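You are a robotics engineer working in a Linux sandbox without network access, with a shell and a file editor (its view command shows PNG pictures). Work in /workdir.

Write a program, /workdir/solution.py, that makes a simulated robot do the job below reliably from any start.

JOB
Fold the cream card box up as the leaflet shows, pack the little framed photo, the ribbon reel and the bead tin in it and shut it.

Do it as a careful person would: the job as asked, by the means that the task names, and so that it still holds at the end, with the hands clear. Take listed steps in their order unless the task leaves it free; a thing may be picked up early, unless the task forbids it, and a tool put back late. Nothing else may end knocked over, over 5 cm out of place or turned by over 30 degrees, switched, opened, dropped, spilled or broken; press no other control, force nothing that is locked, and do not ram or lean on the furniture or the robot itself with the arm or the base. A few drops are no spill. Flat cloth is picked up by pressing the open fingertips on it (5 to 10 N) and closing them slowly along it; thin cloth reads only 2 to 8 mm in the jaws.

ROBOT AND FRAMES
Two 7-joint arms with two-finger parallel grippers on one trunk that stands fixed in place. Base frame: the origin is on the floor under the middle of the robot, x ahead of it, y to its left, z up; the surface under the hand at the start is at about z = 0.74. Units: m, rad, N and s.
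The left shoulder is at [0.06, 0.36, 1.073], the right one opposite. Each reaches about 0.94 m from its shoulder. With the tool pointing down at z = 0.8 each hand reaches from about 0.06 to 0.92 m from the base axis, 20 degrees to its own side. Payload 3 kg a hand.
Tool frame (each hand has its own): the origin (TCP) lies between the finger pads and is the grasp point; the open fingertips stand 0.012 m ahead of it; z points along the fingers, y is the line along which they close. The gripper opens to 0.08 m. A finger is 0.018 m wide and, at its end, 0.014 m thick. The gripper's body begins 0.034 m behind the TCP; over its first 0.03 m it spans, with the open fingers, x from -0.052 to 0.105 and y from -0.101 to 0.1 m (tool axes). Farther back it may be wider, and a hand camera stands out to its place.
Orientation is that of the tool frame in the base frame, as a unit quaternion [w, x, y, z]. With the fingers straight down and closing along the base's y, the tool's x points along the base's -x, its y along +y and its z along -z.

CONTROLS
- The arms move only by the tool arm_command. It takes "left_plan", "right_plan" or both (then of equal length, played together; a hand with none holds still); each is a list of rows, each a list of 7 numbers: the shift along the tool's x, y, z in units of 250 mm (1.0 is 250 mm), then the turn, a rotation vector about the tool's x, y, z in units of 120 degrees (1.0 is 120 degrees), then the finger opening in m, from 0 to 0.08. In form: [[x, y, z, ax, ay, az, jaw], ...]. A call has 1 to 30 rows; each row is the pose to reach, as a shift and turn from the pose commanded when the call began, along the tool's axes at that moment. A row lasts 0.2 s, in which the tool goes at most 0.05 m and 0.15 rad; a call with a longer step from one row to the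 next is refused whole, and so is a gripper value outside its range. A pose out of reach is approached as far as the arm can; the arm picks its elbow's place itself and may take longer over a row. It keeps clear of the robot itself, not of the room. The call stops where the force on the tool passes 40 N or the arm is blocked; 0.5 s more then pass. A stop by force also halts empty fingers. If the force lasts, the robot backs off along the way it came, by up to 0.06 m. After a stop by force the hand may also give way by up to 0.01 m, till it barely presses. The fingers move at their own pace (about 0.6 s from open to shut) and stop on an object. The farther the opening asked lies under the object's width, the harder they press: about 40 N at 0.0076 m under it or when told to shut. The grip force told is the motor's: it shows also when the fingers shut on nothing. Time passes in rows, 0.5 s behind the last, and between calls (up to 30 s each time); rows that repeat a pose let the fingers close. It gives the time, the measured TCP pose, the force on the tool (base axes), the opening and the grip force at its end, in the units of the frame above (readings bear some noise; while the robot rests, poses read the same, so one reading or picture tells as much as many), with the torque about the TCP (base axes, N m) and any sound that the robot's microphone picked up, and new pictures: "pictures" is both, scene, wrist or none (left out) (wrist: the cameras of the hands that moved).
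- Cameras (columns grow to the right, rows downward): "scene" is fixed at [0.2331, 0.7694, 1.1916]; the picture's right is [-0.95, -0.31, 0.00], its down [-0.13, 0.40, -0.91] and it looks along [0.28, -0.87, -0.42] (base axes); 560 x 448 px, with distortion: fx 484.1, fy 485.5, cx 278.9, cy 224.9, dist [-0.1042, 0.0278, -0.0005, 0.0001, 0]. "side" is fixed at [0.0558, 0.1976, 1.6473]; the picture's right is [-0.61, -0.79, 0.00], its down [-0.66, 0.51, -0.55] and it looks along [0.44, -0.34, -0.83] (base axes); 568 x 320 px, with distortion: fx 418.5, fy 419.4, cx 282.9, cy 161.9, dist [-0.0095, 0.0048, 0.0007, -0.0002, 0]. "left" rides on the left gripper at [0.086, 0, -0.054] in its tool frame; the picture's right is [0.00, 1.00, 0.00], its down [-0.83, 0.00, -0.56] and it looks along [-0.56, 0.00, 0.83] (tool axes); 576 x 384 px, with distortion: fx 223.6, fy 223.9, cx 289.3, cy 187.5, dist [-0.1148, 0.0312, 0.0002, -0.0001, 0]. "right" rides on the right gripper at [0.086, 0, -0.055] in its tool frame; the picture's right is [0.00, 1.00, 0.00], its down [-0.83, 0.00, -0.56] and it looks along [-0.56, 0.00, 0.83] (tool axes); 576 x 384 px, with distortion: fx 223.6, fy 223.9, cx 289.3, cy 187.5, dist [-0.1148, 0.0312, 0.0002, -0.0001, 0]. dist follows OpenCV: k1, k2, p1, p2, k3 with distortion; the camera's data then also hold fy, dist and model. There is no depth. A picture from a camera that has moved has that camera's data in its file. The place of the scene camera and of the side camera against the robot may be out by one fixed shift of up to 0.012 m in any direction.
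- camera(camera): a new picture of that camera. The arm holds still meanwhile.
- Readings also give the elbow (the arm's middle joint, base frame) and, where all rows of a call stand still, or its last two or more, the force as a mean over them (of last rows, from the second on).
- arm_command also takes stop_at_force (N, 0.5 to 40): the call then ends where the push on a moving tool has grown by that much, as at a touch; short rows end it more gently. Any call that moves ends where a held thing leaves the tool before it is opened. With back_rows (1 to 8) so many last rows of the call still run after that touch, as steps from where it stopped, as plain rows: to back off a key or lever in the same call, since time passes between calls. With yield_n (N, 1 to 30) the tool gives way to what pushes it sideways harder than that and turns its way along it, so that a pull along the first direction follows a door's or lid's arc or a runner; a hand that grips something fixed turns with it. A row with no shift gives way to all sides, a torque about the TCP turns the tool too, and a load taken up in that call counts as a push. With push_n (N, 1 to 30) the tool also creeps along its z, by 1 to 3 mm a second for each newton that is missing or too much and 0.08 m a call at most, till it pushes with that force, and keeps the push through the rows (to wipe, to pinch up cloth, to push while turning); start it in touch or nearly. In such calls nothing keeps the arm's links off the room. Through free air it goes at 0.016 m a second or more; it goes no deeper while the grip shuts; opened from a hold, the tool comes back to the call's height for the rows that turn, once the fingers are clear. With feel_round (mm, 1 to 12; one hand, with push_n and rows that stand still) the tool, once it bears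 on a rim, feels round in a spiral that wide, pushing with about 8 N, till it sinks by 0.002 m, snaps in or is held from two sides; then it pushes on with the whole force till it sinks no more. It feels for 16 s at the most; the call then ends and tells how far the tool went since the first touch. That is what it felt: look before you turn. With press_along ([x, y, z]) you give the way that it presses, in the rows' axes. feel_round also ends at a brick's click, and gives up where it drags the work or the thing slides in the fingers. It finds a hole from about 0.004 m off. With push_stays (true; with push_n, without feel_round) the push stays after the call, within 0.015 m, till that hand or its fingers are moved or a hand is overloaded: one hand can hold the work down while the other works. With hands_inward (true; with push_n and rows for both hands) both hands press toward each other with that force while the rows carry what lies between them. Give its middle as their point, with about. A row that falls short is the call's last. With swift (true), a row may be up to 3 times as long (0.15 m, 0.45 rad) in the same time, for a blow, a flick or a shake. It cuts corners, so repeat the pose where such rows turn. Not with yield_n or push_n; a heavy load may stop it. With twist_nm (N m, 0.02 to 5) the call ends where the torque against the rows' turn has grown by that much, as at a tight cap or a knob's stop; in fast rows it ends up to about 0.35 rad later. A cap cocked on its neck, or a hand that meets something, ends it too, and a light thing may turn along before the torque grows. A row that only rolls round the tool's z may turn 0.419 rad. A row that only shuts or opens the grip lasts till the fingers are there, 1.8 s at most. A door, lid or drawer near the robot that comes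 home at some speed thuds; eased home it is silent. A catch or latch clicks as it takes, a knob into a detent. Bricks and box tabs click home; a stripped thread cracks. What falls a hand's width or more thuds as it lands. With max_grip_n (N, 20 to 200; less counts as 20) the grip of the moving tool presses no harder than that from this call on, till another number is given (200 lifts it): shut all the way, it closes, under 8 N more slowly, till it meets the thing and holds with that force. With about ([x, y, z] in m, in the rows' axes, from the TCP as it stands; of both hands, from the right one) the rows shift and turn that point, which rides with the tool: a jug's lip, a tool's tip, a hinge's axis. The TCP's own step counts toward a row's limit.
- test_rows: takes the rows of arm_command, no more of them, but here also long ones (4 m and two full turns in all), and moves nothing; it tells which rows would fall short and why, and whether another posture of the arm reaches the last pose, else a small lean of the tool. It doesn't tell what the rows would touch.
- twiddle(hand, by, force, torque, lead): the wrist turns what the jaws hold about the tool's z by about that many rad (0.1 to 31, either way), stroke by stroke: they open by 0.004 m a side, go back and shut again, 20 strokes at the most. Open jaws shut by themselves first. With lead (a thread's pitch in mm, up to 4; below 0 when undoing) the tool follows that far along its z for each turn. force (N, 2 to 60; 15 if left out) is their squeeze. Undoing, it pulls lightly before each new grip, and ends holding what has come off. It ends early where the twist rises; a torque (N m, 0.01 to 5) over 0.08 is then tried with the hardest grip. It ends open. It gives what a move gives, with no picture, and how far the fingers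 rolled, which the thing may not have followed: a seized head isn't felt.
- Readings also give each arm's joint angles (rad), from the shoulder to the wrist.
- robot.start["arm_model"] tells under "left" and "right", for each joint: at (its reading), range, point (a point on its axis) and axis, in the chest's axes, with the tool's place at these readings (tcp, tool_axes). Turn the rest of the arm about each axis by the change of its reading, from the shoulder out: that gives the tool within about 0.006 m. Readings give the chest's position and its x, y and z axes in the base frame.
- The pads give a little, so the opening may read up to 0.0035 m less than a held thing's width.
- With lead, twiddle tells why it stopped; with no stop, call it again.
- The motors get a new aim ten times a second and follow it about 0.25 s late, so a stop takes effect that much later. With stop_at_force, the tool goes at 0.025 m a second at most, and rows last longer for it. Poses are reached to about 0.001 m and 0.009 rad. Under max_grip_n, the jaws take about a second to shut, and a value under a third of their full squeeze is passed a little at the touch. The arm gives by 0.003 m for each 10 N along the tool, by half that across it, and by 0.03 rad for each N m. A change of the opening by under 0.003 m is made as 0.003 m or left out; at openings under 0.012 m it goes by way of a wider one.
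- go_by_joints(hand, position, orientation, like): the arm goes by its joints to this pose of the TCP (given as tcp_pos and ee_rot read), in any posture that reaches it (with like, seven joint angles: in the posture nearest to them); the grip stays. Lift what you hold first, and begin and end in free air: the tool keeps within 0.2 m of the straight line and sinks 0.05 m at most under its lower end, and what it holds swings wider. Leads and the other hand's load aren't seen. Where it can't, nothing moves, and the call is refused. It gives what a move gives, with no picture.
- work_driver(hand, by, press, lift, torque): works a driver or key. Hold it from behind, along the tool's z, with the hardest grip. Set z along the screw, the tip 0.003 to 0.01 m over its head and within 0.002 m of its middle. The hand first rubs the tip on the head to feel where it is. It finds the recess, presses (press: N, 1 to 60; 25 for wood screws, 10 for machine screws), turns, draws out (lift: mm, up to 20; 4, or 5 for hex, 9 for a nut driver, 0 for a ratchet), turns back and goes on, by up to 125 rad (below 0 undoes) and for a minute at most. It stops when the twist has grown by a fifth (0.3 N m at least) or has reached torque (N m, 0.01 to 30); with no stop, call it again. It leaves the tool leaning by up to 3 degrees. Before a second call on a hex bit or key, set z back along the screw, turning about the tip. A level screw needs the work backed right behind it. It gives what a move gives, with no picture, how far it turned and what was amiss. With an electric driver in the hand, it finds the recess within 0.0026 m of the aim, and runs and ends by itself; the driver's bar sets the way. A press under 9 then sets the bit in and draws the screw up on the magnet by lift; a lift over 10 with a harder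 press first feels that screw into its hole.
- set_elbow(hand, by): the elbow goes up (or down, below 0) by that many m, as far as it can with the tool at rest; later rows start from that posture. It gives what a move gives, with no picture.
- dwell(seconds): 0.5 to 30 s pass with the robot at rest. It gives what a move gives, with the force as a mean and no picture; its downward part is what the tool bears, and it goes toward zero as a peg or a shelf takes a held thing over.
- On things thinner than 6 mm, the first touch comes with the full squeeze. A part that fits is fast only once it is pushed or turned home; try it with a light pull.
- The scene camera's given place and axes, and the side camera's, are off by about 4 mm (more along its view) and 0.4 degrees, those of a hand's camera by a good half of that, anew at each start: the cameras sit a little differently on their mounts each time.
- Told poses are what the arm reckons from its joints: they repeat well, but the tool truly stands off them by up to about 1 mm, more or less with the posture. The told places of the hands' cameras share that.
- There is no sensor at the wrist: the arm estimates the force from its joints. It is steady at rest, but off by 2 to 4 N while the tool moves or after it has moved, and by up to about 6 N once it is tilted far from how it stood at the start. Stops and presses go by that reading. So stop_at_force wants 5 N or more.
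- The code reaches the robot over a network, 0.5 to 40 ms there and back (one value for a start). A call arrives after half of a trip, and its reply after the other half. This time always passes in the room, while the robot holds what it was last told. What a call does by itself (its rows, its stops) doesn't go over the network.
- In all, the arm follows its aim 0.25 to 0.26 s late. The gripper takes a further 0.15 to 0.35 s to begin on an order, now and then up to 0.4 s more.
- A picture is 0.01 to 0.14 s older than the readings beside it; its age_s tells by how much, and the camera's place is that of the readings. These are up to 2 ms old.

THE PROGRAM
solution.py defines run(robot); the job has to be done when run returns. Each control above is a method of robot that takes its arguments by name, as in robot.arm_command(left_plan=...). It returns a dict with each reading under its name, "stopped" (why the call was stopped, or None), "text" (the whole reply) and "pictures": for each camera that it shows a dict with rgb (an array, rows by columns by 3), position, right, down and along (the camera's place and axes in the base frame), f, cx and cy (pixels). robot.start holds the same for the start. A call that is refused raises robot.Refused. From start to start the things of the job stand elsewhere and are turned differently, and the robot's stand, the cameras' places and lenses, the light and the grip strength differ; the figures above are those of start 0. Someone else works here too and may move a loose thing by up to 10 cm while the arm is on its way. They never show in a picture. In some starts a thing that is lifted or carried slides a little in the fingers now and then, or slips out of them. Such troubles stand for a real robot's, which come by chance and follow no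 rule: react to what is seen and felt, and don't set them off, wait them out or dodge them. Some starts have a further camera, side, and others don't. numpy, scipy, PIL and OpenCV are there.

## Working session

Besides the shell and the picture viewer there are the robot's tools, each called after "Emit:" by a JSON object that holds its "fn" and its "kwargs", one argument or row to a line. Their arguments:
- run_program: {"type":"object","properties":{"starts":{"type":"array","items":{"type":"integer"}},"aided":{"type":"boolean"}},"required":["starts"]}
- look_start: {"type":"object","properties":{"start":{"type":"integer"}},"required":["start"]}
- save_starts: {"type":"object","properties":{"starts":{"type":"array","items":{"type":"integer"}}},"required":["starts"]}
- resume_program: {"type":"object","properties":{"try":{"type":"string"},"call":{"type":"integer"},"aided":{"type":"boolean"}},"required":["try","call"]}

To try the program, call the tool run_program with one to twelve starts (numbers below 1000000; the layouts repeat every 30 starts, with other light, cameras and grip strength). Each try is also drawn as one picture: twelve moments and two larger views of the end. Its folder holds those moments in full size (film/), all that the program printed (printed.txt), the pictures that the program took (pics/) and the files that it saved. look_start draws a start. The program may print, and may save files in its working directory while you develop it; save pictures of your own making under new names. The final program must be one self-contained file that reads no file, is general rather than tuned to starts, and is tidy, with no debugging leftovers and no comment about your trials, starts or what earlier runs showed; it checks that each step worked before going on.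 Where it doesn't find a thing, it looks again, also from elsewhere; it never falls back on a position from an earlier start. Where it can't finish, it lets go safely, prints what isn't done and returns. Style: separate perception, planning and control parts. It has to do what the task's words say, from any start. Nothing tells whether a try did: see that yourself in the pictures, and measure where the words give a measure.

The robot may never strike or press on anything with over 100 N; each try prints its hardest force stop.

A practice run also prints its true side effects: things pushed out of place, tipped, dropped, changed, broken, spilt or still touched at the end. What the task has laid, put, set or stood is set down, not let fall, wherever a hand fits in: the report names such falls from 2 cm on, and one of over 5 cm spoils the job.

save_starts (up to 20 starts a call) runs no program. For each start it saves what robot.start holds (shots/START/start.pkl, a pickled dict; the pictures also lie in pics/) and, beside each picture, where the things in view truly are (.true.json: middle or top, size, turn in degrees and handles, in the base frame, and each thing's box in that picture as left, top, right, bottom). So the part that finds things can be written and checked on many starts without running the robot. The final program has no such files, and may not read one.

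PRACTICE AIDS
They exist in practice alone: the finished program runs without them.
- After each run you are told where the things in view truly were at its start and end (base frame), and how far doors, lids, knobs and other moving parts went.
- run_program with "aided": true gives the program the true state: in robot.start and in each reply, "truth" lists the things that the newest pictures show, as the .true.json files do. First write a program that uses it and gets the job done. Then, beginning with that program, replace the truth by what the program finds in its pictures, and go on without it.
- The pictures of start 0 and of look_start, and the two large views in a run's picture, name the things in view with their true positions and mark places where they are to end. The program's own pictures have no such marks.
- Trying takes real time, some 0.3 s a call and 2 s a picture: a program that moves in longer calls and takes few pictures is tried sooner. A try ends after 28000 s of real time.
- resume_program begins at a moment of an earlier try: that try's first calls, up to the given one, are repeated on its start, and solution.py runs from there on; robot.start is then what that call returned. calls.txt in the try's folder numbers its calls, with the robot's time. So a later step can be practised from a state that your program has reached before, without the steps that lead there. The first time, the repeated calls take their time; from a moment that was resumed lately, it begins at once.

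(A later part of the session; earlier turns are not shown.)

```bash
cd /workdir; cat dev/p/e_job.py
```

```text
# ======================================================================================
# The job
# ======================================================================================

ATTEMPTS = 3
ROLL = ('front wall', 'wall top', 'inner wall')
UNLOCKED = ((0, 0, 0), (0, 20, 20), (45, 28, 24), (52, 56, 49))      # what a roll may spring back to

Step = namedtuple('Step', 'what action is_done hinges')


class Job:
    def __init__(self, robot):
        self.hands, self.scene = Hands(robot), Scene()
        self.doubtful, self.rivals = [], []

    @property
    def stance(self):
        return Stance(self.scene.box)

    def angle(self, hinge):
        return self.scene.box.angles[hinge]

    def expect(self, angles, besides=()):
        """Notes the folds that a move should leave; the next look measures them, but not those besides."""
        self.scene.box = self.scene.box.but(angles={**angles, **dict(besides)})
        self.doubtful += [hinge for hinge in angles if hinge not in self.doubtful]

    # ---------------------------------------------------------------- getting about

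    def travel(self, hand, goal, height=None, then=()):
        """Up, across and down to a goal; the hand turns only well away from the other one.

        With a height the hand keeps to it exactly; otherwise it flies well above the box, into a
        posture that also suits the poses to be taken then."""
        hands, stance = self.hands, self.stance
        start, other, outward = hands.aim[hand], hands.aim[HANDS[hand == 'left']].position, stance.outward(hand)
        level = TABLE_Z + (height or max(135, stance.height() + 70))
        rise, over = (shifted(pose, Z * max(0, level - pose.position[2])) for pose in (start, goal))
        turning = np.linalg.norm(turn_between(start.axes, goal.axes)) > 0.45
        apart = 240 if turning else 190 if abs((goal.position - start.position) @ stance.ex) > 80 else 0
        leave, arrive = (shifted(pose, outward * max(0, apart - (pose.position - other) @ outward) * (apart > 0))
                         for pose in (rise, over))
        rise, leave, arrive, over = (within_reach(hand, pose) for pose in (rise, leave, arrive, over))
        way = [pose for last, pose in ((start, rise), (rise, leave)) if np.linalg.norm(pose.position - last.position) > 4]
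        if not height:
            hands.move(hand, way)
            hands.fly(hand, arrive, [over, goal, *then])
            way = []
        way += [arrive, over] + [shifted(goal, Z * z) for z in (48, 36, 24, 13, 4) if z < (over.position - goal.position)[2]]
        hands.move(hand, way + [goal], trim=True)

    def watch(self):
        """Takes both hands up to their ends of the box, the outer one first."""
        stance = self.stance
        for hand in sorted(HANDS, key=lambda h: (self.hands.aim[h].position - stance.watching(h).position) @ stance.outward(h)):
            self.travel(hand, stance.watching(hand))

    def overlook(self, x, y=0.0):
        goals = {hand: Pose(vec(x, y + side * 215, TABLE_Z + 305), tool(-X, -10), OPEN) for hand, side in zip(HANDS, (1, -1))}
        for hand in HANDS[::1 if y > 0 else -1]:
            self.hands.fly(hand, goals[hand])
        self.hands.move_both({hand: [goal] for hand, goal in goals.items()}, trim=True)
        return self.views()

    def let_go(self):
        """Opens the jaws a little and lifts both hands off whatever they were at."""
        for hand in HANDS:
            now = self.hands.measured(hand)
            self.hands.aim[hand] = now._replace(jaw=self.hands.aim[hand].jaw)
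            if now.jaw > self.hands.aim[hand].jaw + 1.5:
                self.hands.grip(hand, min(OPEN, now.jaw + 8))
            start = self.hands.aim[hand]
            if start.position[2] < TABLE_Z + 150:
                self.hands.move(hand, [shifted(start, Z * (TABLE_Z + 160 - start.position[2]))], step=15)

    # ---------------------------------------------------------------- looking

    def views(self):
        return [self.hands.view(hand) for hand in HANDS]

    def survey(self):
        for x in (380, 480, 560, 380):
            views = self.overlook(x)
            self.scene.box = Scene.find_blank(views)
            if self.scene.box is None:
                continue
            views += self.overlook(self.scene.box.pose[0] + 40, self.scene.box.at(0, 64, 0)[1])
            self.watch()
            if self.scene.survey(views + self.views(), self.scene.box):
                return
        raise Trouble('the flat box was not found')

    def inspect(self):
        """Looks at the box from both ends, and from higher up if it is not found."""
        self.watch()
        views = self.views()
        if not self.scene.follow_box(views, self.doubtful, self.rivals):
            views = self.overlook(self.scene.box.pose[0], self.scene.box.at(0, 64, 0)[1])
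            if not self.scene.follow_box(views, self.doubtful, self.rivals):
                raise Trouble('the box was not found')
            self.watch()
        self.doubtful, self.rivals = [], []
        self.scene.follow_things(views)

    def confirm(self, hand):
        """A last look by the working hand, in case the box was moved meanwhile."""
        before = self.scene.box.pose
        if not self.scene.follow_box([self.hands.view(hand)]):
            raise Trouble('the box is not in sight')
        if np.linalg.norm((self.scene.box.pose - before) * (1, 1, 3)) > 9:
            raise Trouble('the box has been moved')

    def find(self, thing):
        """Looks for a thing from the usual places, then all along the table."""
        x = self.scene.box.pose[0]
        for spot in ((x, 0), (x, 130), (x, -130), (x - 110, 0), (x + 100, 0)):
            if thing in self.scene.follow_things(self.overlook(*spot)):
                return
        raise Trouble(f'the {thing.name} was not found')

    # ---------------------------------------------------------------- moving the things and the box

    def others(self, thing):
        return {t: pose for t, pose in self.scene.places.items() if t is not thing}

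    def pick(self, thing):
        """Grips a thing after a close look at it, and gives the hand that holds it."""
        scene = self.scene
        for offset in (30, 10, 50, 30):
            if thing not in scene.places:
                self.find(thing)
                self.watch()
            pose = scene.places.pop(thing)
            hand = nearer_hand(pose)
            turn = grasp_turn(scene.table, thing, pose, self.others(thing))
            axes = tool(vec(*heading(pose[2] + turn), 0))
            other = HANDS[hand == 'left']
            self.travel(other, self.stance.aside(other))
            self.travel(hand, Pose(on_table((0, 0), pose, 125) - axes[:, 0] * offset, axes, OPEN))
            seen = find_thing([self.hands.view(hand)], thing, CARD * (thing in scene.packed))
            if seen is None:
                continue
            seen[2] = pose[2] if thing is REEL else pose[2] + wrap(seen[2] - pose[2], 180)
            scene.places[thing] = seen
            if np.linalg.norm((seen - pose) * (1, 1, 0.7)) > 15:
                continue
            inside = thing in scene.packed and np.all(abs(scene.box.local(on_table((0, 0), seen))[:2]) < (SIDE_X, END_Y))
            grip = Pose(on_table((0, 0), seen, 16 + CARD * inside), tool(vec(*heading(seen[2] + turn), 0)),
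                        min(OPEN, thing.width + (9 if inside else 22)))
            self.travel(hand, shifted(grip, Z * 50 * inside), 70)
            if inside:
                self.hands.move(hand, [grip], step=5, touch=10)
            if abs(self.hands.grip(hand, thing.width - 9) - thing.width) < 4:
                return hand
            self.hands.grip(hand, grip.jaw)
        raise Trouble(f'the {thing.name} could not be gripped')

    def put(self, hand, thing, place, height):
        """Carries the held thing at this height of the tool, sets it down and lets go."""
        self.travel(hand, shifted(place, Z * 4), height)
        if self.hands.measured(hand).jaw < thing.width - 5:
            raise Trouble(f'the {thing.name} slipped out of the fingers')
        self.hands.move(hand, [place], step=2)
        self.hands.grip(hand, thing.width + 4)
        self.hands.move(hand, [shifted(self.hands.aim[hand], Z * z) for z in (10, 22, 80)])

    def set_aside(self, thing, room):
        hand = self.pick(thing)
        spot = spare_place(self.scene.table, room, thing, self.scene.places.pop(thing), self.others(thing))
        self.put(hand, thing, self.hands.aim[hand]._replace(position=on_table((0, 0), spot, 16.3)), 40)
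        self.scene.places[thing] = spot

    def take_handle(self):
        stance = self.stance
        hand, grip = stance.handle(30)
        other = HANDS[hand == 'left']
        self.travel(other, stance.aside(other))
        self.travel(hand, stance.handle(30, 40)[1])
        self.hands.move(hand, [grip], step=12, trim=True)
        self.hands.grip(hand, 12)
        if not 1 < self.hands.grip(hand, 0) < 14:
            raise Trouble('the fingers missed the wall of the box')
        return hand

    def drop_handle(self, hand):
        self.hands.grip(hand, 26)
        self.hands.move(hand, [self.stance.handle(26, 50)[1]], step=15)

    def slide_box(self, goal):
        hand, box = self.take_handle(), self.scene.box
        way = [box.but(pose) for pose in slide_path(box.pose, goal)]
        self.hands.move(hand, [Stance(b).handle(0)[1] for b in way], step=12, turn=3)
        self.scene.box = way[-1]
        self.drop_handle(hand)

    def make_room(self, folds):
        """Sets aside what lies in the way and, once it has a wall to take it by, slides the box to a good place."""
        scene = self.scene
        for _ in range(6):
            loose = {thing: pose for thing, pose in scene.places.items() if thing not in scene.packed}
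            goal = work_place(scene.table, scene.box, loose, folds)
            room = room_needed(scene.table, scene.box, goal)
            blocking = in_the_way(scene.table, room, loose)
            if blocking:
                self.set_aside(blocking[0], room)
            elif goal is not scene.box.pose and self.angle(('side', self.stance.near)) > 70:
                self.slide_box(goal)
            else:
                return
            self.inspect()

    # ---------------------------------------------------------------- folding

    def hold_down(self, hand, x, y, camera_side, jaw, force):
        """Presses the card on the table with the open fingertips; the other hand then checks where it lies."""
        hands = self.hands
        contact = touching(self.scene.box.at(x, y, CARD), tool(camera_side), jaw)
        self.travel(hand, shifted(contact, Z * 6))
        idle = hands.force(hand)
        hands.move(hand, [contact, pushing(hand, contact, -0.6 * force * Z)], step=3)
        felt = hands.force(hand) - idle
        hands.move(hand, [pushing(hand, hands.aim[hand], felt * (0.7, 0.7, 1) - force * Z)] * 2, step=3)
        if hands.force(hand)[2] - idle[2] < 0.5 * force or abs(hands.measured(hand).position[2] - contact.position[2]) > 2.5:
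            raise Trouble('the fingertips do not hold the card down')
        self.confirm(HANDS[hand == 'left'])

    def lift_edge(self, blade, then):
        """Raises a flat panel: the finger feels the card's height, then bears on its cut edge and swings it up."""
        hands, hand, length = self.hands, blade.hand, blade.length
        supported = (blade.origin[0] - self.scene.table.edge) / max(0.05, -blade.outward[0]) - 30
        probe = min(length - 32, max(-35, supported))
        self.travel(hand, blade.at(probe, 9), then=[blade.at(length + 8, 2), *then])
        hands.move(hand, [blade.at(probe, CARD / 2)], step=2)
        blade.felt[1] += blade.read(hands.measured(hand))[1] - CARD
        hands.move(hand, [blade.at(probe, 7), blade.at(length + 4.5, 7), blade.at(length + 4.5, 2)], step=12)
        height = 2.6 - blade.read(hands.measured(hand))[1]
        hands.move(hand, [blade.at(length + 4.5, height), blade.on_edge(0, 0, height), blade.on_edge(0, 6.6, height)], step=2)
        blade.felt[0] += np.clip(blade.read(hands.measured(hand))[0] - length + 1, -4, 4)
        hands.move(hand, [blade.on_edge(a, np.interp(a, (20, 60), (11, 7)), height) for a in range(0, 71, 7)])

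    def fold_over(self, blade, start, peak, force, spread=False):
        """Bends a panel to a peak well past upright and holds it there, since it springs part of the way back."""
        hands, hand, length = self.hands, blade.hand, blade.length
        if start < 10:
            self.lift_edge(blade, [blade.on_face(peak)])
            hands.move(hand, [blade.at(18, length + 12), blade.at(length + 8, length)])
        else:
            self.travel(hand, blade.at(length + 8, length), then=[blade.at(length + 8, 8), blade.on_face(peak)])
        first = 20 if start < 10 else min(20, max(8, start - 15))
        way = [blade.on_face(a, np.interp(a, (120, peak), (4, force)) if force else 0, spread=spread)
               for a in np.linspace(first, peak, 15)]
        hands.move(hand, [blade.at(length + 8, 8)] + way + way[-1:] * 2)
        hands.wait(8)
        hands.move(hand, [blade.on_face(a, spread=spread) for a in np.linspace(peak, 48, 10)]
                   + [blade.at(length + 6, length - 8), blade.at(length + 6, length + 20)])

    def fold_side(self, hinge):
        stance, side = self.stance, hinge[1]
        end = 1 if side * stance.ex[1] * stance.ey[1] > 0.2 else -1
        hand, holder = (stance.back, stance.front)[::end]
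        self.hold_down(holder, 0, -97 * end, -side * stance.ex, OPEN, 28)
        blade = Blade(hand, self.scene.box, (side * SIDE_X, 50 * end), side * X, SIDE_LENGTH, end * stance.ey)
        start = self.angle(hinge)
        self.expect({hinge: 87}, {('front ear', side): -12, ('back ear', side): -12})
        self.fold_over(blade, start, 147, 12)

    def fold_ear(self, hinge):
        name, side = hinge
        end, stance = 1 if name == 'back ear' else -1, self.stance
        hand, holder = (stance.back, stance.front)[::end]
        self.hold_down(holder, 0, -150 if end > 0 else 200, -end * stance.ey, 60, 15)
        stance = self.stance
        self.expect({hinge: 92, ('side', side): 84})
        way = [ear_pose(stance, side, end, a) for a in np.linspace(0, 150, 15)]
        self.travel(hand, ear_pose(stance, side, end, 0, 21), then=way)
        self.hands.move(hand, [ear_pose(stance, side, end, 0, 12)] + way + way[-1:])
        self.hands.wait(8)
        way = [ear_pose(stance, side, end, a)._replace(axes=way[-1].axes) for a in np.linspace(150, 55, 6)]
        self.hands.move(hand, way + [shifted(way[-1], Z * 60)])

    def true_sides(self):
        """Pushes the side walls upright again, so that the front ears stand clear of the front crease's ends."""
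        stance = self.stance
        self.hold_down(stance.back, 0, 200, stance.ey, 60, 15)
        for side in (1, -1):
            blade = Blade(stance.front, self.scene.box, (side * SIDE_X, -35), side * X, SIDE_LENGTH, -stance.ey)
            self.expect({('side', side): 87})
            self.travel(stance.front, blade.at(22, 30))
            self.hands.move(stance.front, [blade.at(u, 30) for u in (8, -3.3, -6.3, -6.3, -6.3, -6.3, -2, 14)] + [blade.at(14, 70)])

    def roll_front(self):
        """Raises the front wall, rolls the inner wall over the ears and presses its tabs home."""
        hands, stance = self.hands, self.stance
        hand, x = stance.front, 38 * stance.near
        self.hold_down(stance.back, -x, 97, -stance.homeward, OPEN, 27)
        stance = self.stance
        blade = Blade(hand, stance.box, (x, -END_Y), -Y, 95, stance.homeward)
        clicks, wall, roll = hands.clicks, self.angle('front wall'), self.angle('wall top') + self.angle('inner wall')
        self.rivals = [stance.box.but(angles=zip(ROLL, angles)) for angles in UNLOCKED]
        self.expect({'front wall': 89}, {'wall top': 86, 'inner wall': 94, ('side', 1): 89.5, ('side', -1): 89.5})
        if roll < 12:
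            lifter = Blade(hand, stance.box, (0, -125), -Y, 46.5, stance.homeward)
            self.lift_edge(lifter, [blade.at(104, 4), blade.at(-20, 10)])
            hands.wait(5)
            blade.felt = lifter.felt
            hands.move(hand, [blade.at(70, 62), blade.at(104, 58)])
        else:
            self.travel(hand, blade.at(104, 58) if roll < 80 else righting_path(stance, blade, wall)[0])
        raising, rolling, tucking = roll_paths(blade)
        for way in (raising, rolling, tucking) if roll < 80 else (righting_path(stance, blade, wall), tucking[8:]):
            hands.move(hand, way, step=8, sliding=True)
        hands.move(hand, pinch_path(stance, blade), sliding=True)
        if not 6 < hands.measured(hand).jaw < 12.5:
            raise Trouble('the inner wall did not come upright')
        for depth in (3, 0):
            if hands.clicks < clicks + 2:
                hands.move(hand, seating_path(stance, blade, depth), sliding=True)
        hands.move(hand, [backing_pose(stance, blade, u, z, 0, jaw) for u, z, jaw in ((1.5, 12, 14), (8, 12, 24), (8, 12, 24), (8, 70, 24))],
                   step=15, sliding=True)

    def crease_back(self):
        """Folds the back wall by tipping the tray up onto it, which leaves the lid flat on the table."""
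        hands, stance = self.hands, self.stance
        self.hold_down(stance.back, 0, 245, stance.ey, 60, 25)
        stance, start = self.stance, self.angle('back wall')
        self.travel(stance.front, tipping_pose(stance, start, gap=12))
        self.scene.box.tipped = True
        self.expect({'back wall': 43})
        hands.move(stance.front, [tipping_pose(stance, start, gap=2), tipping_pose(stance, start, 11)], step=3)
        hands.move(stance.front, [tipping_pose(stance, a, 11) for a in np.linspace(start, 86, 30)])
        hands.wait(8)
        hands.move(stance.front, [tipping_pose(stance, a, np.interp(a, (50, 86), (3, 11))) for a in np.linspace(86, 50, 12)]
                   + [tipping_pose(stance, 48, gap=8), tipping_pose(stance, 45, gap=25)])

    def hold_lid(self):
        stance = self.stance
        self.travel(stance.back, stance.watching(stance.back, 370))
        self.hold_down(stance.front, 0, 136, -stance.ey, 60, 27)

    def fold_wing(self, hinge):
        self.hold_lid()
        stance, side, start = self.stance, hinge[1], self.angle(hinge)
        self.expect({hinge: 94})
        blade = Blade(stance.back, stance.box, (side * WING_X, 239), side * X, WING_LENGTH, stance.ey, 10)
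        self.fold_over(blade, start, 156, 7)

    def fold_flap(self):
        self.hold_lid()
        stance, start = self.stance, self.angle('flap')
        self.expect({'flap': 62})
        blade = Blade(stance.back, stance.box, (40 * stance.near, FLAP_Y), Y, FLAP_LENGTH, stance.homeward)
        self.fold_over(blade, start, 104, 0, spread=True)

    def set_tray_down(self):
        hand, box = self.take_handle(), self.scene.box
        self.rivals = [box]
        self.hands.move(hand, [Stance(box.but(angles={'back wall': a})).handle(0)[1]
                               for a in np.linspace(box.angles['back wall'], 0, 14)])
        self.scene.box = Box(box.pose, box.angles)
        self.expect({'back wall': 40})
        self.drop_handle(hand)

    # ---------------------------------------------------------------- packing and shutting

    def is_packed(self, thing):
        """Whether the thing was last seen on the box's floor, clear of the walls and of where flap and wings come down."""
        if thing not in self.scene.places:
            return False
        x, y, _ = self.scene.box.local(on_table(footprint(thing), self.scene.places[thing])).T
        return abs(x).max() < 76 and y.min() > -62 and y.max() < 72

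    def pack(self, things):
        """Packs the first of these things that is not in the box."""
        thing = next((thing for thing in things if not self.is_packed(thing)), things[-1])
        if thing not in self.scene.places:
            self.find(thing)
            self.watch()
        if self.is_packed(thing):
            return
        stance = self.stance
        hand = self.pick(thing)
        over_lid = stance.box.local(self.hands.aim[hand].position)[1] > END_Y
        self.scene.places.pop(thing)
        self.scene.packed.add(thing)
        self.put(hand, thing, Pose(stance.box.at(*thing.seat, 19), tool(stance.outward(hand)), thing.width - 9),
                 stance.height() + 30 if over_lid else 74)

    def shut(self):
        """One hand brings the lid over and backs the wall; the other tucks the flap in behind the front roll."""
        hands, stance = self.hands, self.stance
        front, back = stance.front, stance.back
        wall, lid = self.angle('back wall'), self.angle('lid')
        self.travel(back, stance.aside(back))
        self.travel(front, stance.poking(front, -90, 38, 35))
        hands.move(front, [stance.poking(front, -END_Y - 2, 38, 35)], step=6, trim=True)
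        along = np.interp(wall + lid, (60, 85), (130, 95))
        behind = lid_pose(stance, wall, lid, along + 2, gap=14)
        self.travel(back, shifted(behind, 25 * stance.ey))
        self.expect({'back wall': 88, 'lid': 92})
        way = [behind] + [lid_pose(stance, a, lid, along) for a in np.linspace(wall, 88, 10)]
        way += [lid_pose(stance, 88, a, min(along, r), jaw) for a, r, jaw in ((10, 128, 20), (20, 120, 50), (30, 105, OPEN)) if a > lid]
        hands.move(back, way)
        hands.move(back, [lid_pose(stance, 86, 40, 88, OPEN), spanning_pose(stance, 43, 7.5)], step=15)
        hands.move(back, [spanning_pose(stance, a) for a in (42, 32, 22)], step=5)
        hands.move(front, [stance.poking(front, -110, 40, 35), stance.poking(front, -110, 95, 30),
                           flap_pose(stance, 22, 55, gap=10)], step=20)
        hands.move(front, [flap_pose(stance, 22, a, n) for a, n in ((60, 0), (75, 1), (85, 2), (93, 3), (99, 4))], step=4)
        hands.move_both({front: [flap_pose(stance, a, 99, 4) for a in (19, 16, 13)],
                         back: [spanning_pose(stance, a) for a in (19, 16, 13)]})
        hands.move(front, [stance.poking(front, -95, 66, 25), stance.poking(front, -170, 90, 25)], step=20)
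        hands.move(back, [spanning_pose(stance, a) for a in (7, 3, 0, -2)], turn=3)
        hands.wait(8)
        self.scene.box.angles['flap'] = 89
        hands.move(back, [shifted(hands.aim[back], stance.ey * y + Z * z) for y, z in ((5, 3), (12, 50))], step=5)

    # ---------------------------------------------------------------- the order of work

    def steps(self):
        def folding(what, action, least, *hinges):
            return Step(what, action, lambda: all(self.angle(hinge) > least for hinge in hinges), hinges)

        def packing(things):
            return Step(f'pack the {things[-1].name}', partial(self.pack, things), lambda: all(map(self.is_packed, things)), ())

        def pair(name, action, least):
            return [folding(f'fold the {which} {name}', partial(action, (name, side)), least, (name, side))
                    for which, side in (('near', self.stance.near), ('far', -self.stance.near))]

        return [
            *pair('side', self.fold_side, 76), *pair('back ear', self.fold_ear, 65), *pair('front ear', self.fold_ear, 65),
            folding('true the sides', self.true_sides, 80, ('side', 1), ('side', -1)),
            folding('roll and lock the front wall', self.roll_front, 78, 'front wall'),
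            folding('fold the back wall', self.crease_back, 28, 'back wall'),
            *pair('wing', self.fold_wing, 86), folding('fold the flap', self.fold_flap, 45, 'flap'),
            Step('set the tray down', self.set_tray_down, lambda: not self.scene.box.tipped, ()),
            *(packing(THINGS[:count]) for count in (1, 2, 3)),
            Step('shut the lid', self.shut, lambda: self.angle('back wall') + self.angle('lid') > 172, ())]

    def carry_out(self, step, later):
        for _ in range(ATTEMPTS):
            try:
                if step.hinges:
                    self.make_room([s.hinges for s in (step, *later) if s.hinges])
                step.action()
            except Trouble as trouble:
                print(f'Trying to {step.what}: {trouble}.')
                self.let_go()
            self.inspect()
            if step.is_done():
                return
        raise Trouble(f'could not {step.what}')

    def run(self):
        remaining = ['fold the box', 'pack it', 'shut it']
        try:
            self.survey()
            steps = self.steps()
            for k, step in enumerate(steps):
                remaining = [later.what for later in steps[k:]]
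                self.carry_out(step, steps[k + 1:])
            print('The box is folded, packed and shut.')
        except Trouble as trouble:
            print(f'Giving up: {trouble}. Not done: {", ".join(remaining)}.')
            try:
                self.let_go()
            except Trouble as second:
                print(f'The hands could not be lifted clear: {second}.')


def run(robot):
    Job(robot).run()
```

```bash
cd /workdir; cat dev/p/b_see.py
```

```text
# ======================================================================================
# Perception
# ======================================================================================

# By brightness: how much higher log(R/G) is on the card than on the table, and how much it rises in shade
CARD_RED = ((130, 200, 235, 250), (0.105, 0.09, 0.07, 0.05))
SHADE_RED = ((25, 60, 110), (0.045, 0.018, 0))
CANVAS = (660, 440)


def fill_hull(image, points, value=1):
    hull = cv2.convexHull(np.round(np.clip(points, -4000, 4000) * 16).astype(np.int32))
    cv2.fillConvexPoly(image, hull, value, cv2.LINE_8, 4)


def grown(mask, cells):
    return cv2.dilate(mask.astype(np.uint8), cv2.getStructuringElement(cv2.MORPH_ELLIPSE, (2 * cells + 1,) * 2)) > 0


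def lookup(image, points, outside=0):
    """Values of an image at (column, row) points."""
    u, v = np.round(points[..., 0]).astype(int), np.round(points[..., 1]).astype(int)
    inside = (u >= 0) & (v >= 0) & (u < image.shape[1]) & (v < image.shape[0])
    return np.where(inside, image[v * inside, u * inside], outside)


class Camera:
    """What has been learnt about a hand camera: the table's colour in it, and the error of its mount."""

    def __init__(self):
        self.table_colour = None
        self.error = np.zeros(7)          # turn and shift in its own axes; swelling of outlines in pixels

    def learn_colour(self, red, blue):
        """The table is the greenest large surface in sight."""
        counts, edges = np.histogram(red, 120, (-0.3, 0.3))
        counts = gaussian_filter1d(counts.astype(float), 1.5)
        first = np.argmax(counts > 0.25 * counts.max())
        level = edges[first + np.argmax(counts[first:first + 8])]
        near = abs(red - level) < 0.025
        self.table_colour = np.median(red[near]), np.median(blue[near])


class View:
    """One undistorted picture. card is 0 on the table and 1 on card; seen leaves out the robot itself."""

    def __init__(self, picture, camera, solids=(), balls=()):
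        self.camera, self.focus = camera, picture['f']
        self.position = np.array(picture['position']) * 1000
        self.axes = np.array([picture['right'], picture['down'], picture['along']]).T
        self.centre = vec(*CANVAS) / 2
        lens = np.array([[picture['f'], 0, picture['cx']], [0, picture.get('fy', self.focus), picture['cy']], [0, 0, 1]])
        ideal = np.array([[self.focus, 0, self.centre[0]], [0, self.focus, self.centre[1]], [0, 0, 1]])
        maps = cv2.initUndistortRectifyMap(lens, np.array(picture.get('dist', [0.0] * 5)), None, ideal, CANVAS, cv2.CV_32FC1)
        raw = cv2.GaussianBlur(np.asarray(picture['rgb'], np.float32), (0, 0), 0.9)
        self.rgb = cv2.remap(raw, *maps, cv2.INTER_LINEAR)
        seen = (cv2.remap(np.ones(raw.shape[:2], np.float32), *maps, cv2.INTER_LINEAR) > 0.99).astype(np.uint8)
        for solid in solids:
            if self.in_camera(solid)[:, 2].min() > 5:
                fill_hull(seen, self.project(solid), 0)
        for middle, radius in balls:
            depth = self.in_camera(middle)[2]
            if depth > radius:
                ring = [middle + rot(self.axes @ a, t) @ self.axes @ b * radius
                        for a, b in ((X, Y), (Y, Z), (Z, X)) for t in range(0, 360, 30)]
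                fill_hull(seen, self.project(np.array(ring)), 0)
        self.seen = ~grown(seen == 0, 2)
        logs = np.log(self.rgb + 4)
        red, blue = logs[..., 0] - logs[..., 1], logs[..., 2] - logs[..., 1]
        if camera.table_colour is None:
            usable = self.seen & (self.rgb.max(-1) < 248) & (self.rgb[..., 1] > 70)
            camera.learn_colour(red[usable], blue[usable])
        self.red, self.blue = red - camera.table_colour[0], blue - camera.table_colour[1]
        clipped = np.clip((self.rgb[..., 0] - 246) / 7, 0, 1)
        full = np.interp(cv2.blur(cv2.dilate(self.rgb[..., 0], np.ones((9, 9))), (7, 7)), *CARD_RED)
        self.card = np.maximum(np.clip((self.red - np.interp(self.rgb[..., 0], *SHADE_RED)) / full, 0, 1.3), clipped)
        self.bare = self.seen & (self.card < 0.45) & (self.red > -0.07) & (abs(self.blue) < 0.2)
        coloured = np.any([thing.colour(self.red, self.blue) for thing in THINGS], 0)
        self.clear = self.seen & ~grown(coloured, 3)

    def in_camera(self, points):
        turn = Rotation.from_rotvec(np.radians(self.camera.error[:3])).as_matrix()
        return ((points - self.position) @ self.axes - self.camera.error[3:6]) @ turn

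    def pixels(self, local):
        return local[..., :2] * (self.focus / np.maximum(local[..., 2:], 5.0)) + self.centre

    def project(self, points):
        return self.pixels(self.in_camera(points))

    def on_plane(self, pixels, z):
        """Where the rays through these pixels meet a level plane z above the table."""
        turn = Rotation.from_rotvec(np.radians(self.camera.error[:3])).as_matrix()
        rays = np.concatenate([(pixels - self.centre) / self.focus, np.ones_like(pixels[..., :1])], -1) @ turn.T @ self.axes.T
        origin = self.position + self.axes @ self.camera.error[3:6]
        return origin + rays * ((TABLE_Z + z - origin[2]) / np.minimum(rays[..., 2:], -1e-3))

    def keep_to(self, table):
        """Distrusts card colour that shows against anything but the table's top."""
        grid = np.stack(np.meshgrid(np.arange(CANVAS[0]), np.arange(CANVAS[1])), -1).astype(float)
        self.clear &= self.bare | table.value(table.top, self.on_plane(grid, 0))

    def silhouette(self, box, scale=1):
        mask = np.zeros((CANVAS[1] * scale, CANVAS[0] * scale), np.uint8)
        for slab in box.placed(SLABS):
            fill_hull(mask, self.project(slab) * scale)
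        return mask > 0

    def votes(self):
        """+1 where card is seen, -1 where the table is seen, 0 where the picture does not tell."""
        return np.where(self.clear, np.clip(2 * self.card - 1, -1, 1), 0).astype(np.float32)


Matches = namedtuple('Matches', 'index normal target expected')


def match_outline(view, box, reach):
    """Pairs points of the box's predicted outline with the step from card to table found across them."""
    rim = view.project(np.concatenate(box.placed(RIMS)))
    along = rim[:, 2] - rim[:, 1]
    normal = along[:, ::-1] * (1, -1) / (np.linalg.norm(along, axis=1, keepdims=True) + 1e-9)
    normal, index = np.r_[normal, -normal], np.tile(np.arange(len(rim)), 2)
    face = (np.sum((rim[index, 1] - rim[index, 0]) * normal, 1) > 0).astype(int)
    start = rim[index, face]
    covered = view.silhouette(box, 3)
    outer = ~np.any([lookup(covered, (start + normal * d) * 3, True) for d in (0.7, 2, 4)], 0)
    outer &= lookup(covered, (start - normal * 2) * 3, False) & lookup(view.clear, start + normal * 4, False)
    outer &= lookup(view.seen, start - normal * 3, False)
    index, face, normal, start = index[outer], face[outer], normal[outer], start[outer]
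    steps = np.arange(-reach - 4, reach + 4.1, 0.5)
    line = start[:, None] + normal[:, None] * steps[:, None]
    card, light = (map_coordinates(image, [line[..., 1], line[..., 0]], order=1) for image in (view.card, view.rgb[..., 1]))
    fall, lit_fall = (-2 * gaussian_filter1d(profile, 2.4, axis=1, order=1, mode='nearest') for profile in (card, card * light))
    bare_beyond = np.roll(gaussian_filter1d(card, 2, axis=1), -7, 1) < 0.5
    usable = bare_beyond & (abs(steps) <= reach) & (fall >= np.roll(fall, 1, 1)) & (fall >= np.roll(fall, -1, 1))
    usable &= np.roll(lookup(view.clear, line, False), -6, 1) & np.roll(lookup(view.seen, line, False), 4, 1)
    rows, rough = np.arange(len(index)), np.argmax(fall * usable * (1 - 0.3 * abs(steps) / reach), 1)
    found = usable[rows, rough] & (fall[rows, rough] > 0.08)
    best = np.argmax(np.where(abs(steps - steps[rough, None]) <= 2, lit_fall, -np.inf), 1).clip(1, len(steps) - 2)
    before, peak, after = (lit_fall[rows, best + k] for k in (-1, 0, 1))
    offset = steps[best] + np.clip(0.25 * (after - before) / np.maximum(2 * peak - before - after, 1e-6), -0.5, 0.5)
    target = start + normal * offset[:, None]
    return Matches((index[found], face[found]), normal[found], target[found], len(index))


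def outline_errors(view, box, matches):
    points = view.project(np.concatenate(box.placed(RIMS))[matches.index])
    return np.sum((matches.target - points) * matches.normal, 1) - view.camera.error[6]


Fit = namedtuple('Fit', 'box support share')
MOUNT_SCATTER = vec(0.3, 0.3, 0.3, 2.5, 2.5, 2.5, 0.4)


def fit_box(views, box, hinges=(), cameras=(), reaches=(12, 6, 3, 3)):
    """Fits the box's pose, the given hinges and the given cameras' mounts to the outline in the views.

    Gives the box, the number of outline points that agree, and their share of those in sight."""
    prior = np.concatenate([box.pose, [box.angles[h] for h in hinges]] + [np.zeros(7)] * len(cameras))
    scatter = np.concatenate([(15, 15, 8), [6] * len(hinges)] + [MOUNT_SCATTER] * len(cameras))
    values = np.concatenate([prior[:3 + len(hinges)]] + [camera.error for camera in cameras])

    def apply(v):
        for k, camera in enumerate(cameras):
            camera.error = v[3 + len(hinges) + 7 * k:][:7].copy()
        return box.but(v[:3], zip(hinges, v[3:]))

    def errors(v):
        trial = apply(v)
        return np.concatenate([outline_errors(view, trial, m) for view, m in zip(views, matches)])

    matches = [match_outline(view, box, 3) for view in views if not reaches]
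    for reach in reaches:
        matches = [match_outline(view, apply(values), reach) for view in views]
        weights = np.ones(sum(len(m.target) for m in matches))
        for _ in range(2):
            values = least_squares(lambda v: np.r_[errors(v) * weights, (v - prior) / scatter], values,
                                   x_scale=scatter, max_nfev=3).x
            weights = 1 / (1 + (errors(values) / (reach / 3.5)) ** 2)
    support = int(np.sum(abs(errors(values)) < 1.3))
    return Fit(apply(values), support, support / max(1, sum(m.expected for m in matches)))


def search_box(views, box, xs, ys, yaws, count):
    """The poses of a coarse grid at which the box covers most card and has most table around it."""
    upright = box.but((0, 0, 0))
    inner = np.concatenate(upright.placed({
        name: rim[::4, 1] + (SLABS[name].mean(0) - rim[::4, 1]) * 0.15 for name, rim in RIMS.items()}))
    shadow = np.zeros((200, 200), np.uint8)
    for slab in upright.placed(SLABS):
        fill_hull(shadow, slab[:, :2] / 4 + 100)
    around = (np.argwhere(grown(shadow, 4) & ~grown(shadow, 3))[::4, ::-1] - 100) * 4.0
    points = np.r_[inner, on_table(around, (0, 0, 0))]
    weights = np.r_[np.full(len(inner), 1 / len(inner)), np.full(len(around), -0.7 / len(around))]
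    shifts = np.array([(x, y, 0) for x in xs for y in ys], float)
    scores = np.zeros((len(yaws), len(shifts)))
    for view in views:
        votes = cv2.GaussianBlur(view.votes(), (0, 0), 2.5)
        moved = view.in_camera(shifts) - view.in_camera(0 * X)
        for k, yaw in enumerate(yaws):
            local = view.in_camera(points @ rot(Z, yaw).T)
            scores[k] += lookup(votes, view.pixels(local + moved[:, None])) @ weights
    guesses = []
    for _ in range(count):
        k, j = np.unravel_index(scores.argmax(), scores.shape)
        guesses.append(box.but((*shifts[j, :2], yaws[k])))
        scores[np.ix_(abs(wrap(yaws - yaws[k])) < 25, np.linalg.norm(shifts - shifts[j], axis=1) < 60)] = -np.inf
    return guesses


def scan_hinge(views, box, hinge, angles):
    """Of these angles of one hinge, the one that explains the views best; in doubt, the one expected."""
    scores = np.zeros(len(angles))
    for view in views:
        votes = view.votes()
        scores += [votes[view.silhouette(box.but(angles={hinge: a}))].sum() for a in angles]
    doubt = 0.05 * np.ptp(scores) + 10
    return float(angles[np.argmax(scores - doubt * abs(angles - box.angles[hinge]) / 45)])


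def find_thing(views, thing, base=0.0):
    """The pose of a thing lying base above the table, from the outline of its colour; None if not in sight."""
    top = footprint(thing) * (REEL_LABEL / REEL.width if thing is REEL else 1)
    top = np.c_[top, np.full(len(top), thing.height)]
    shapes = [top] if thing is REEL else [np.r_[top, top * (1, 1, 0)], np.r_[top, top * (1, 1, 0.8)]]
    directions = np.array([heading(a) for a in range(0, 360, 10)]).T
    best, least = None, 2.5
    for view in views:
        mask = (thing.colour(view.red, view.blue) & view.seen).astype(np.uint8)
        mask = cv2.morphologyEx(mask, cv2.MORPH_CLOSE, np.ones((3, 3), np.uint8))
        for contour in cv2.findContours(mask, cv2.RETR_EXTERNAL, cv2.CHAIN_APPROX_NONE)[0]:
            pixels = contour[:, 0].astype(float)
            middle = view.on_plane(pixels.mean(0), base + thing.height)
            per_pixel = view.in_camera(middle)[2] / view.focus
            if per_pixel > 3 or not 0.3 < cv2.contourArea(cv2.convexHull(contour)) * per_pixel ** 2 / (thing.width * thing.length) < 2.5:
                continue
            extent = (pixels @ directions).max(0)
            for shape, yaw in itertools.product(shapes, (0,) if thing is REEL else (0, 60, 120)):
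                fit = least_squares(lambda v: (view.project(on_table(shape, v, base)) @ directions).max(0) + v[3] - extent,
                                    (*middle[:2], yaw, 0), loss='soft_l1', max_nfev=20)
                misfit = (0.2 + np.sqrt(np.mean(fit.fun ** 2)) + 0.5 * max(0, abs(fit.x[3] + 0.5) - 1)) * per_pixel
                if misfit < least:
                    best, least = fit.x[:3], misfit
    return best


def shows_at(view, thing, pose, base):
    """Whether the thing's colour fills this place and no more, even if glare or a wall spoils its outline."""
    def cover(margin):
        mask = np.zeros(view.seen.shape, np.uint8)
        for z in (base, base + thing.height)[margin == 0:]:
            fill_hull(mask, view.project(on_table(footprint(thing, margin), pose, z)))
        return mask > 0

    coloured = (thing.colour(view.red, view.blue) & view.seen).astype(np.uint8)
    coloured = cv2.morphologyEx(coloured, cv2.MORPH_OPEN, np.ones((2, 2), np.uint8)) > 0
    inside, spread = coloured & cover(7), np.zeros(view.seen.shape, np.uint8)
    if inside.sum() < 30 or (coloured & cover(20)).sum() > 1.15 * inside.sum():
        return False
    fill_hull(spread, np.argwhere(inside)[:, ::-1])
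    return spread[cover(0)].mean() > 0.5


class Table:
    """A map of the table from above: its top, its near edge, and what else stands on it."""
    CELL, CORNER, SHAPE = 4.0, vec(100, -800), (400, 260)

    def __init__(self, views, box, places):
        cells = np.stack(np.meshgrid(np.arange(self.SHAPE[1]), np.arange(self.SHAPE[0])), -1)
        self.points = cells * self.CELL + self.CORNER
        pixels = [view.project(on_table(self.points, (0, 0, 0))) for view in views]
        seen = np.any([lookup(view.seen, p, False) for view, p in zip(views, pixels)], 0)
        bare = np.any([lookup(view.bare, p, False) for view, p in zip(views, pixels)], 0)
        bare = cv2.morphologyEx(bare.astype(np.uint8), cv2.MORPH_OPEN, np.ones((3, 3), np.uint8)) > 0
        loose = self.draw(box.placed(SLABS), 10)
        loose |= self.draw([on_table(footprint(thing), pose) for thing, pose in places.items()], 22)
        _, labels, stats, _ = cv2.connectedComponentsWithStats((bare | loose).astype(np.uint8))
        top = labels == 1 + stats[1:, cv2.CC_STAT_AREA].argmax()
        rows = np.nonzero((top & bare).any(1) & (abs(self.points[:, 0, 1]) < 350))[0]
        self.edge = float(np.percentile(self.points[rows, (top & bare)[rows].argmax(1), 0], 25))
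        over = self.points[..., 0] >= self.edge
        self.top = over & (cv2.morphologyEx(top.astype(np.uint8), cv2.MORPH_CLOSE, np.ones((3, 3), np.uint8)) > 0)
        self.taken = cv2.morphologyEx((over & seen & ~self.top).astype(np.uint8), cv2.MORPH_OPEN, np.ones((3, 3), np.uint8)) > 0
        _, labels, stats, _ = cv2.connectedComponentsWithStats(self.taken.astype(np.uint8))
        self.tall = (labels > 0) & (stats[:, cv2.CC_STAT_AREA] * self.CELL ** 2 > 45000)[labels]
        self.room = self.distance(self.tall)

    def draw(self, outlines, margin=0):
        mask = np.zeros(self.SHAPE, np.uint8)
        for outline in outlines:
            fill_hull(mask, (outline[:, :2] - self.CORNER) / self.CELL)
        return grown(mask, int(round(margin / self.CELL)))

    def distance(self, mask):
        return cv2.distanceTransform((~mask).astype(np.uint8), cv2.DIST_L2, 5) * self.CELL

    def value(self, layer, points):
        return lookup(layer, (points[..., :2] - self.CORNER) / self.CELL, layer.dtype.type(0))


class Scene:
    """What is known of the table, the box and the things to pack."""

    def __init__(self):
        self.table = self.box = None
        self.places = {}
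        self.packed = set()

    @staticmethod
    def find_blank(views):
        guesses = search_box(views, Box((0, 0, 0)), np.arange(330, 830, 16), np.arange(-320, 321, 16),
                             np.arange(0, 360, 6), 6)
        fit = max((fit_box(views, guess, reaches=(14, 7, 5)) for guess in guesses), key=lambda f: f.support)
        return fit.box if fit.support > 70 and fit.share > 0.3 else None

    def survey(self, views, box):
        """Calibrates the cameras on the flat blank and maps the table; False if the views disagree."""
        cameras = list({id(view.camera): view.camera for view in views}.values())
        fit = fit_box(views, box, cameras=cameras, reaches=(10, 6, 4, 3))
        if min(fit_box([view], fit.box, reaches=()).share for view in views) < 0.55:
            for camera in cameras:
                camera.error[:] = 0
            return False
        self.box = fit.box
        self.follow_things(views)
        self.table = Table(views, self.box, self.places)
        return True

    def follow_box(self, views, doubtful=(), rivals=()):
        """Finds the box again and measures its folds, the doubtful ones afresh; False if it is not found."""
        for view in views:
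            view.keep_to(self.table)
        loose = ['back wall'] if self.box.angles['back wall'] and len(views) > 1 else []
        fits = [fit_box(views, box, loose) for box in (self.box, *rivals)]
        if max(fit.share for fit in fits) < 0.85:
            x, y, yaw = self.box.pose
            span = np.arange(-144, 145, 12)
            for box in (self.box, *rivals):
                fits += [fit_box(views, g, loose) for g in search_box(views, box, x + span, y + span, yaw + span / 3, 1)]
        box = max(fits, key=lambda f: f.support).box
        for hinge in doubtful:
            box = box.but(angles={hinge: scan_hinge(views, box, hinge, np.arange(0, 131, 4))})
        fit = fit_box(views, box, list(dict.fromkeys([*loose, *doubtful])), reaches=(6, 4, 3))
        if fit.support < 35 or fit.share < 0.45:
            return False
        self.box = fit.box
        return True

    def follow_things(self, views, things=THINGS):
        """Notes the place of each of these things that is in sight, and gives those."""
        found = {}
        for thing in things:
            pose = find_thing(views, thing, CARD * (thing in self.packed))
            if pose is None and thing in self.packed:
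                self.places.pop(thing, None)
                if any(shows_at(view, thing, self.box.seat(thing), CARD) for view in views):
                    pose = self.box.seat(thing)
            if pose is not None:
                found[thing] = pose
        self.places.update(found)
        return found
```

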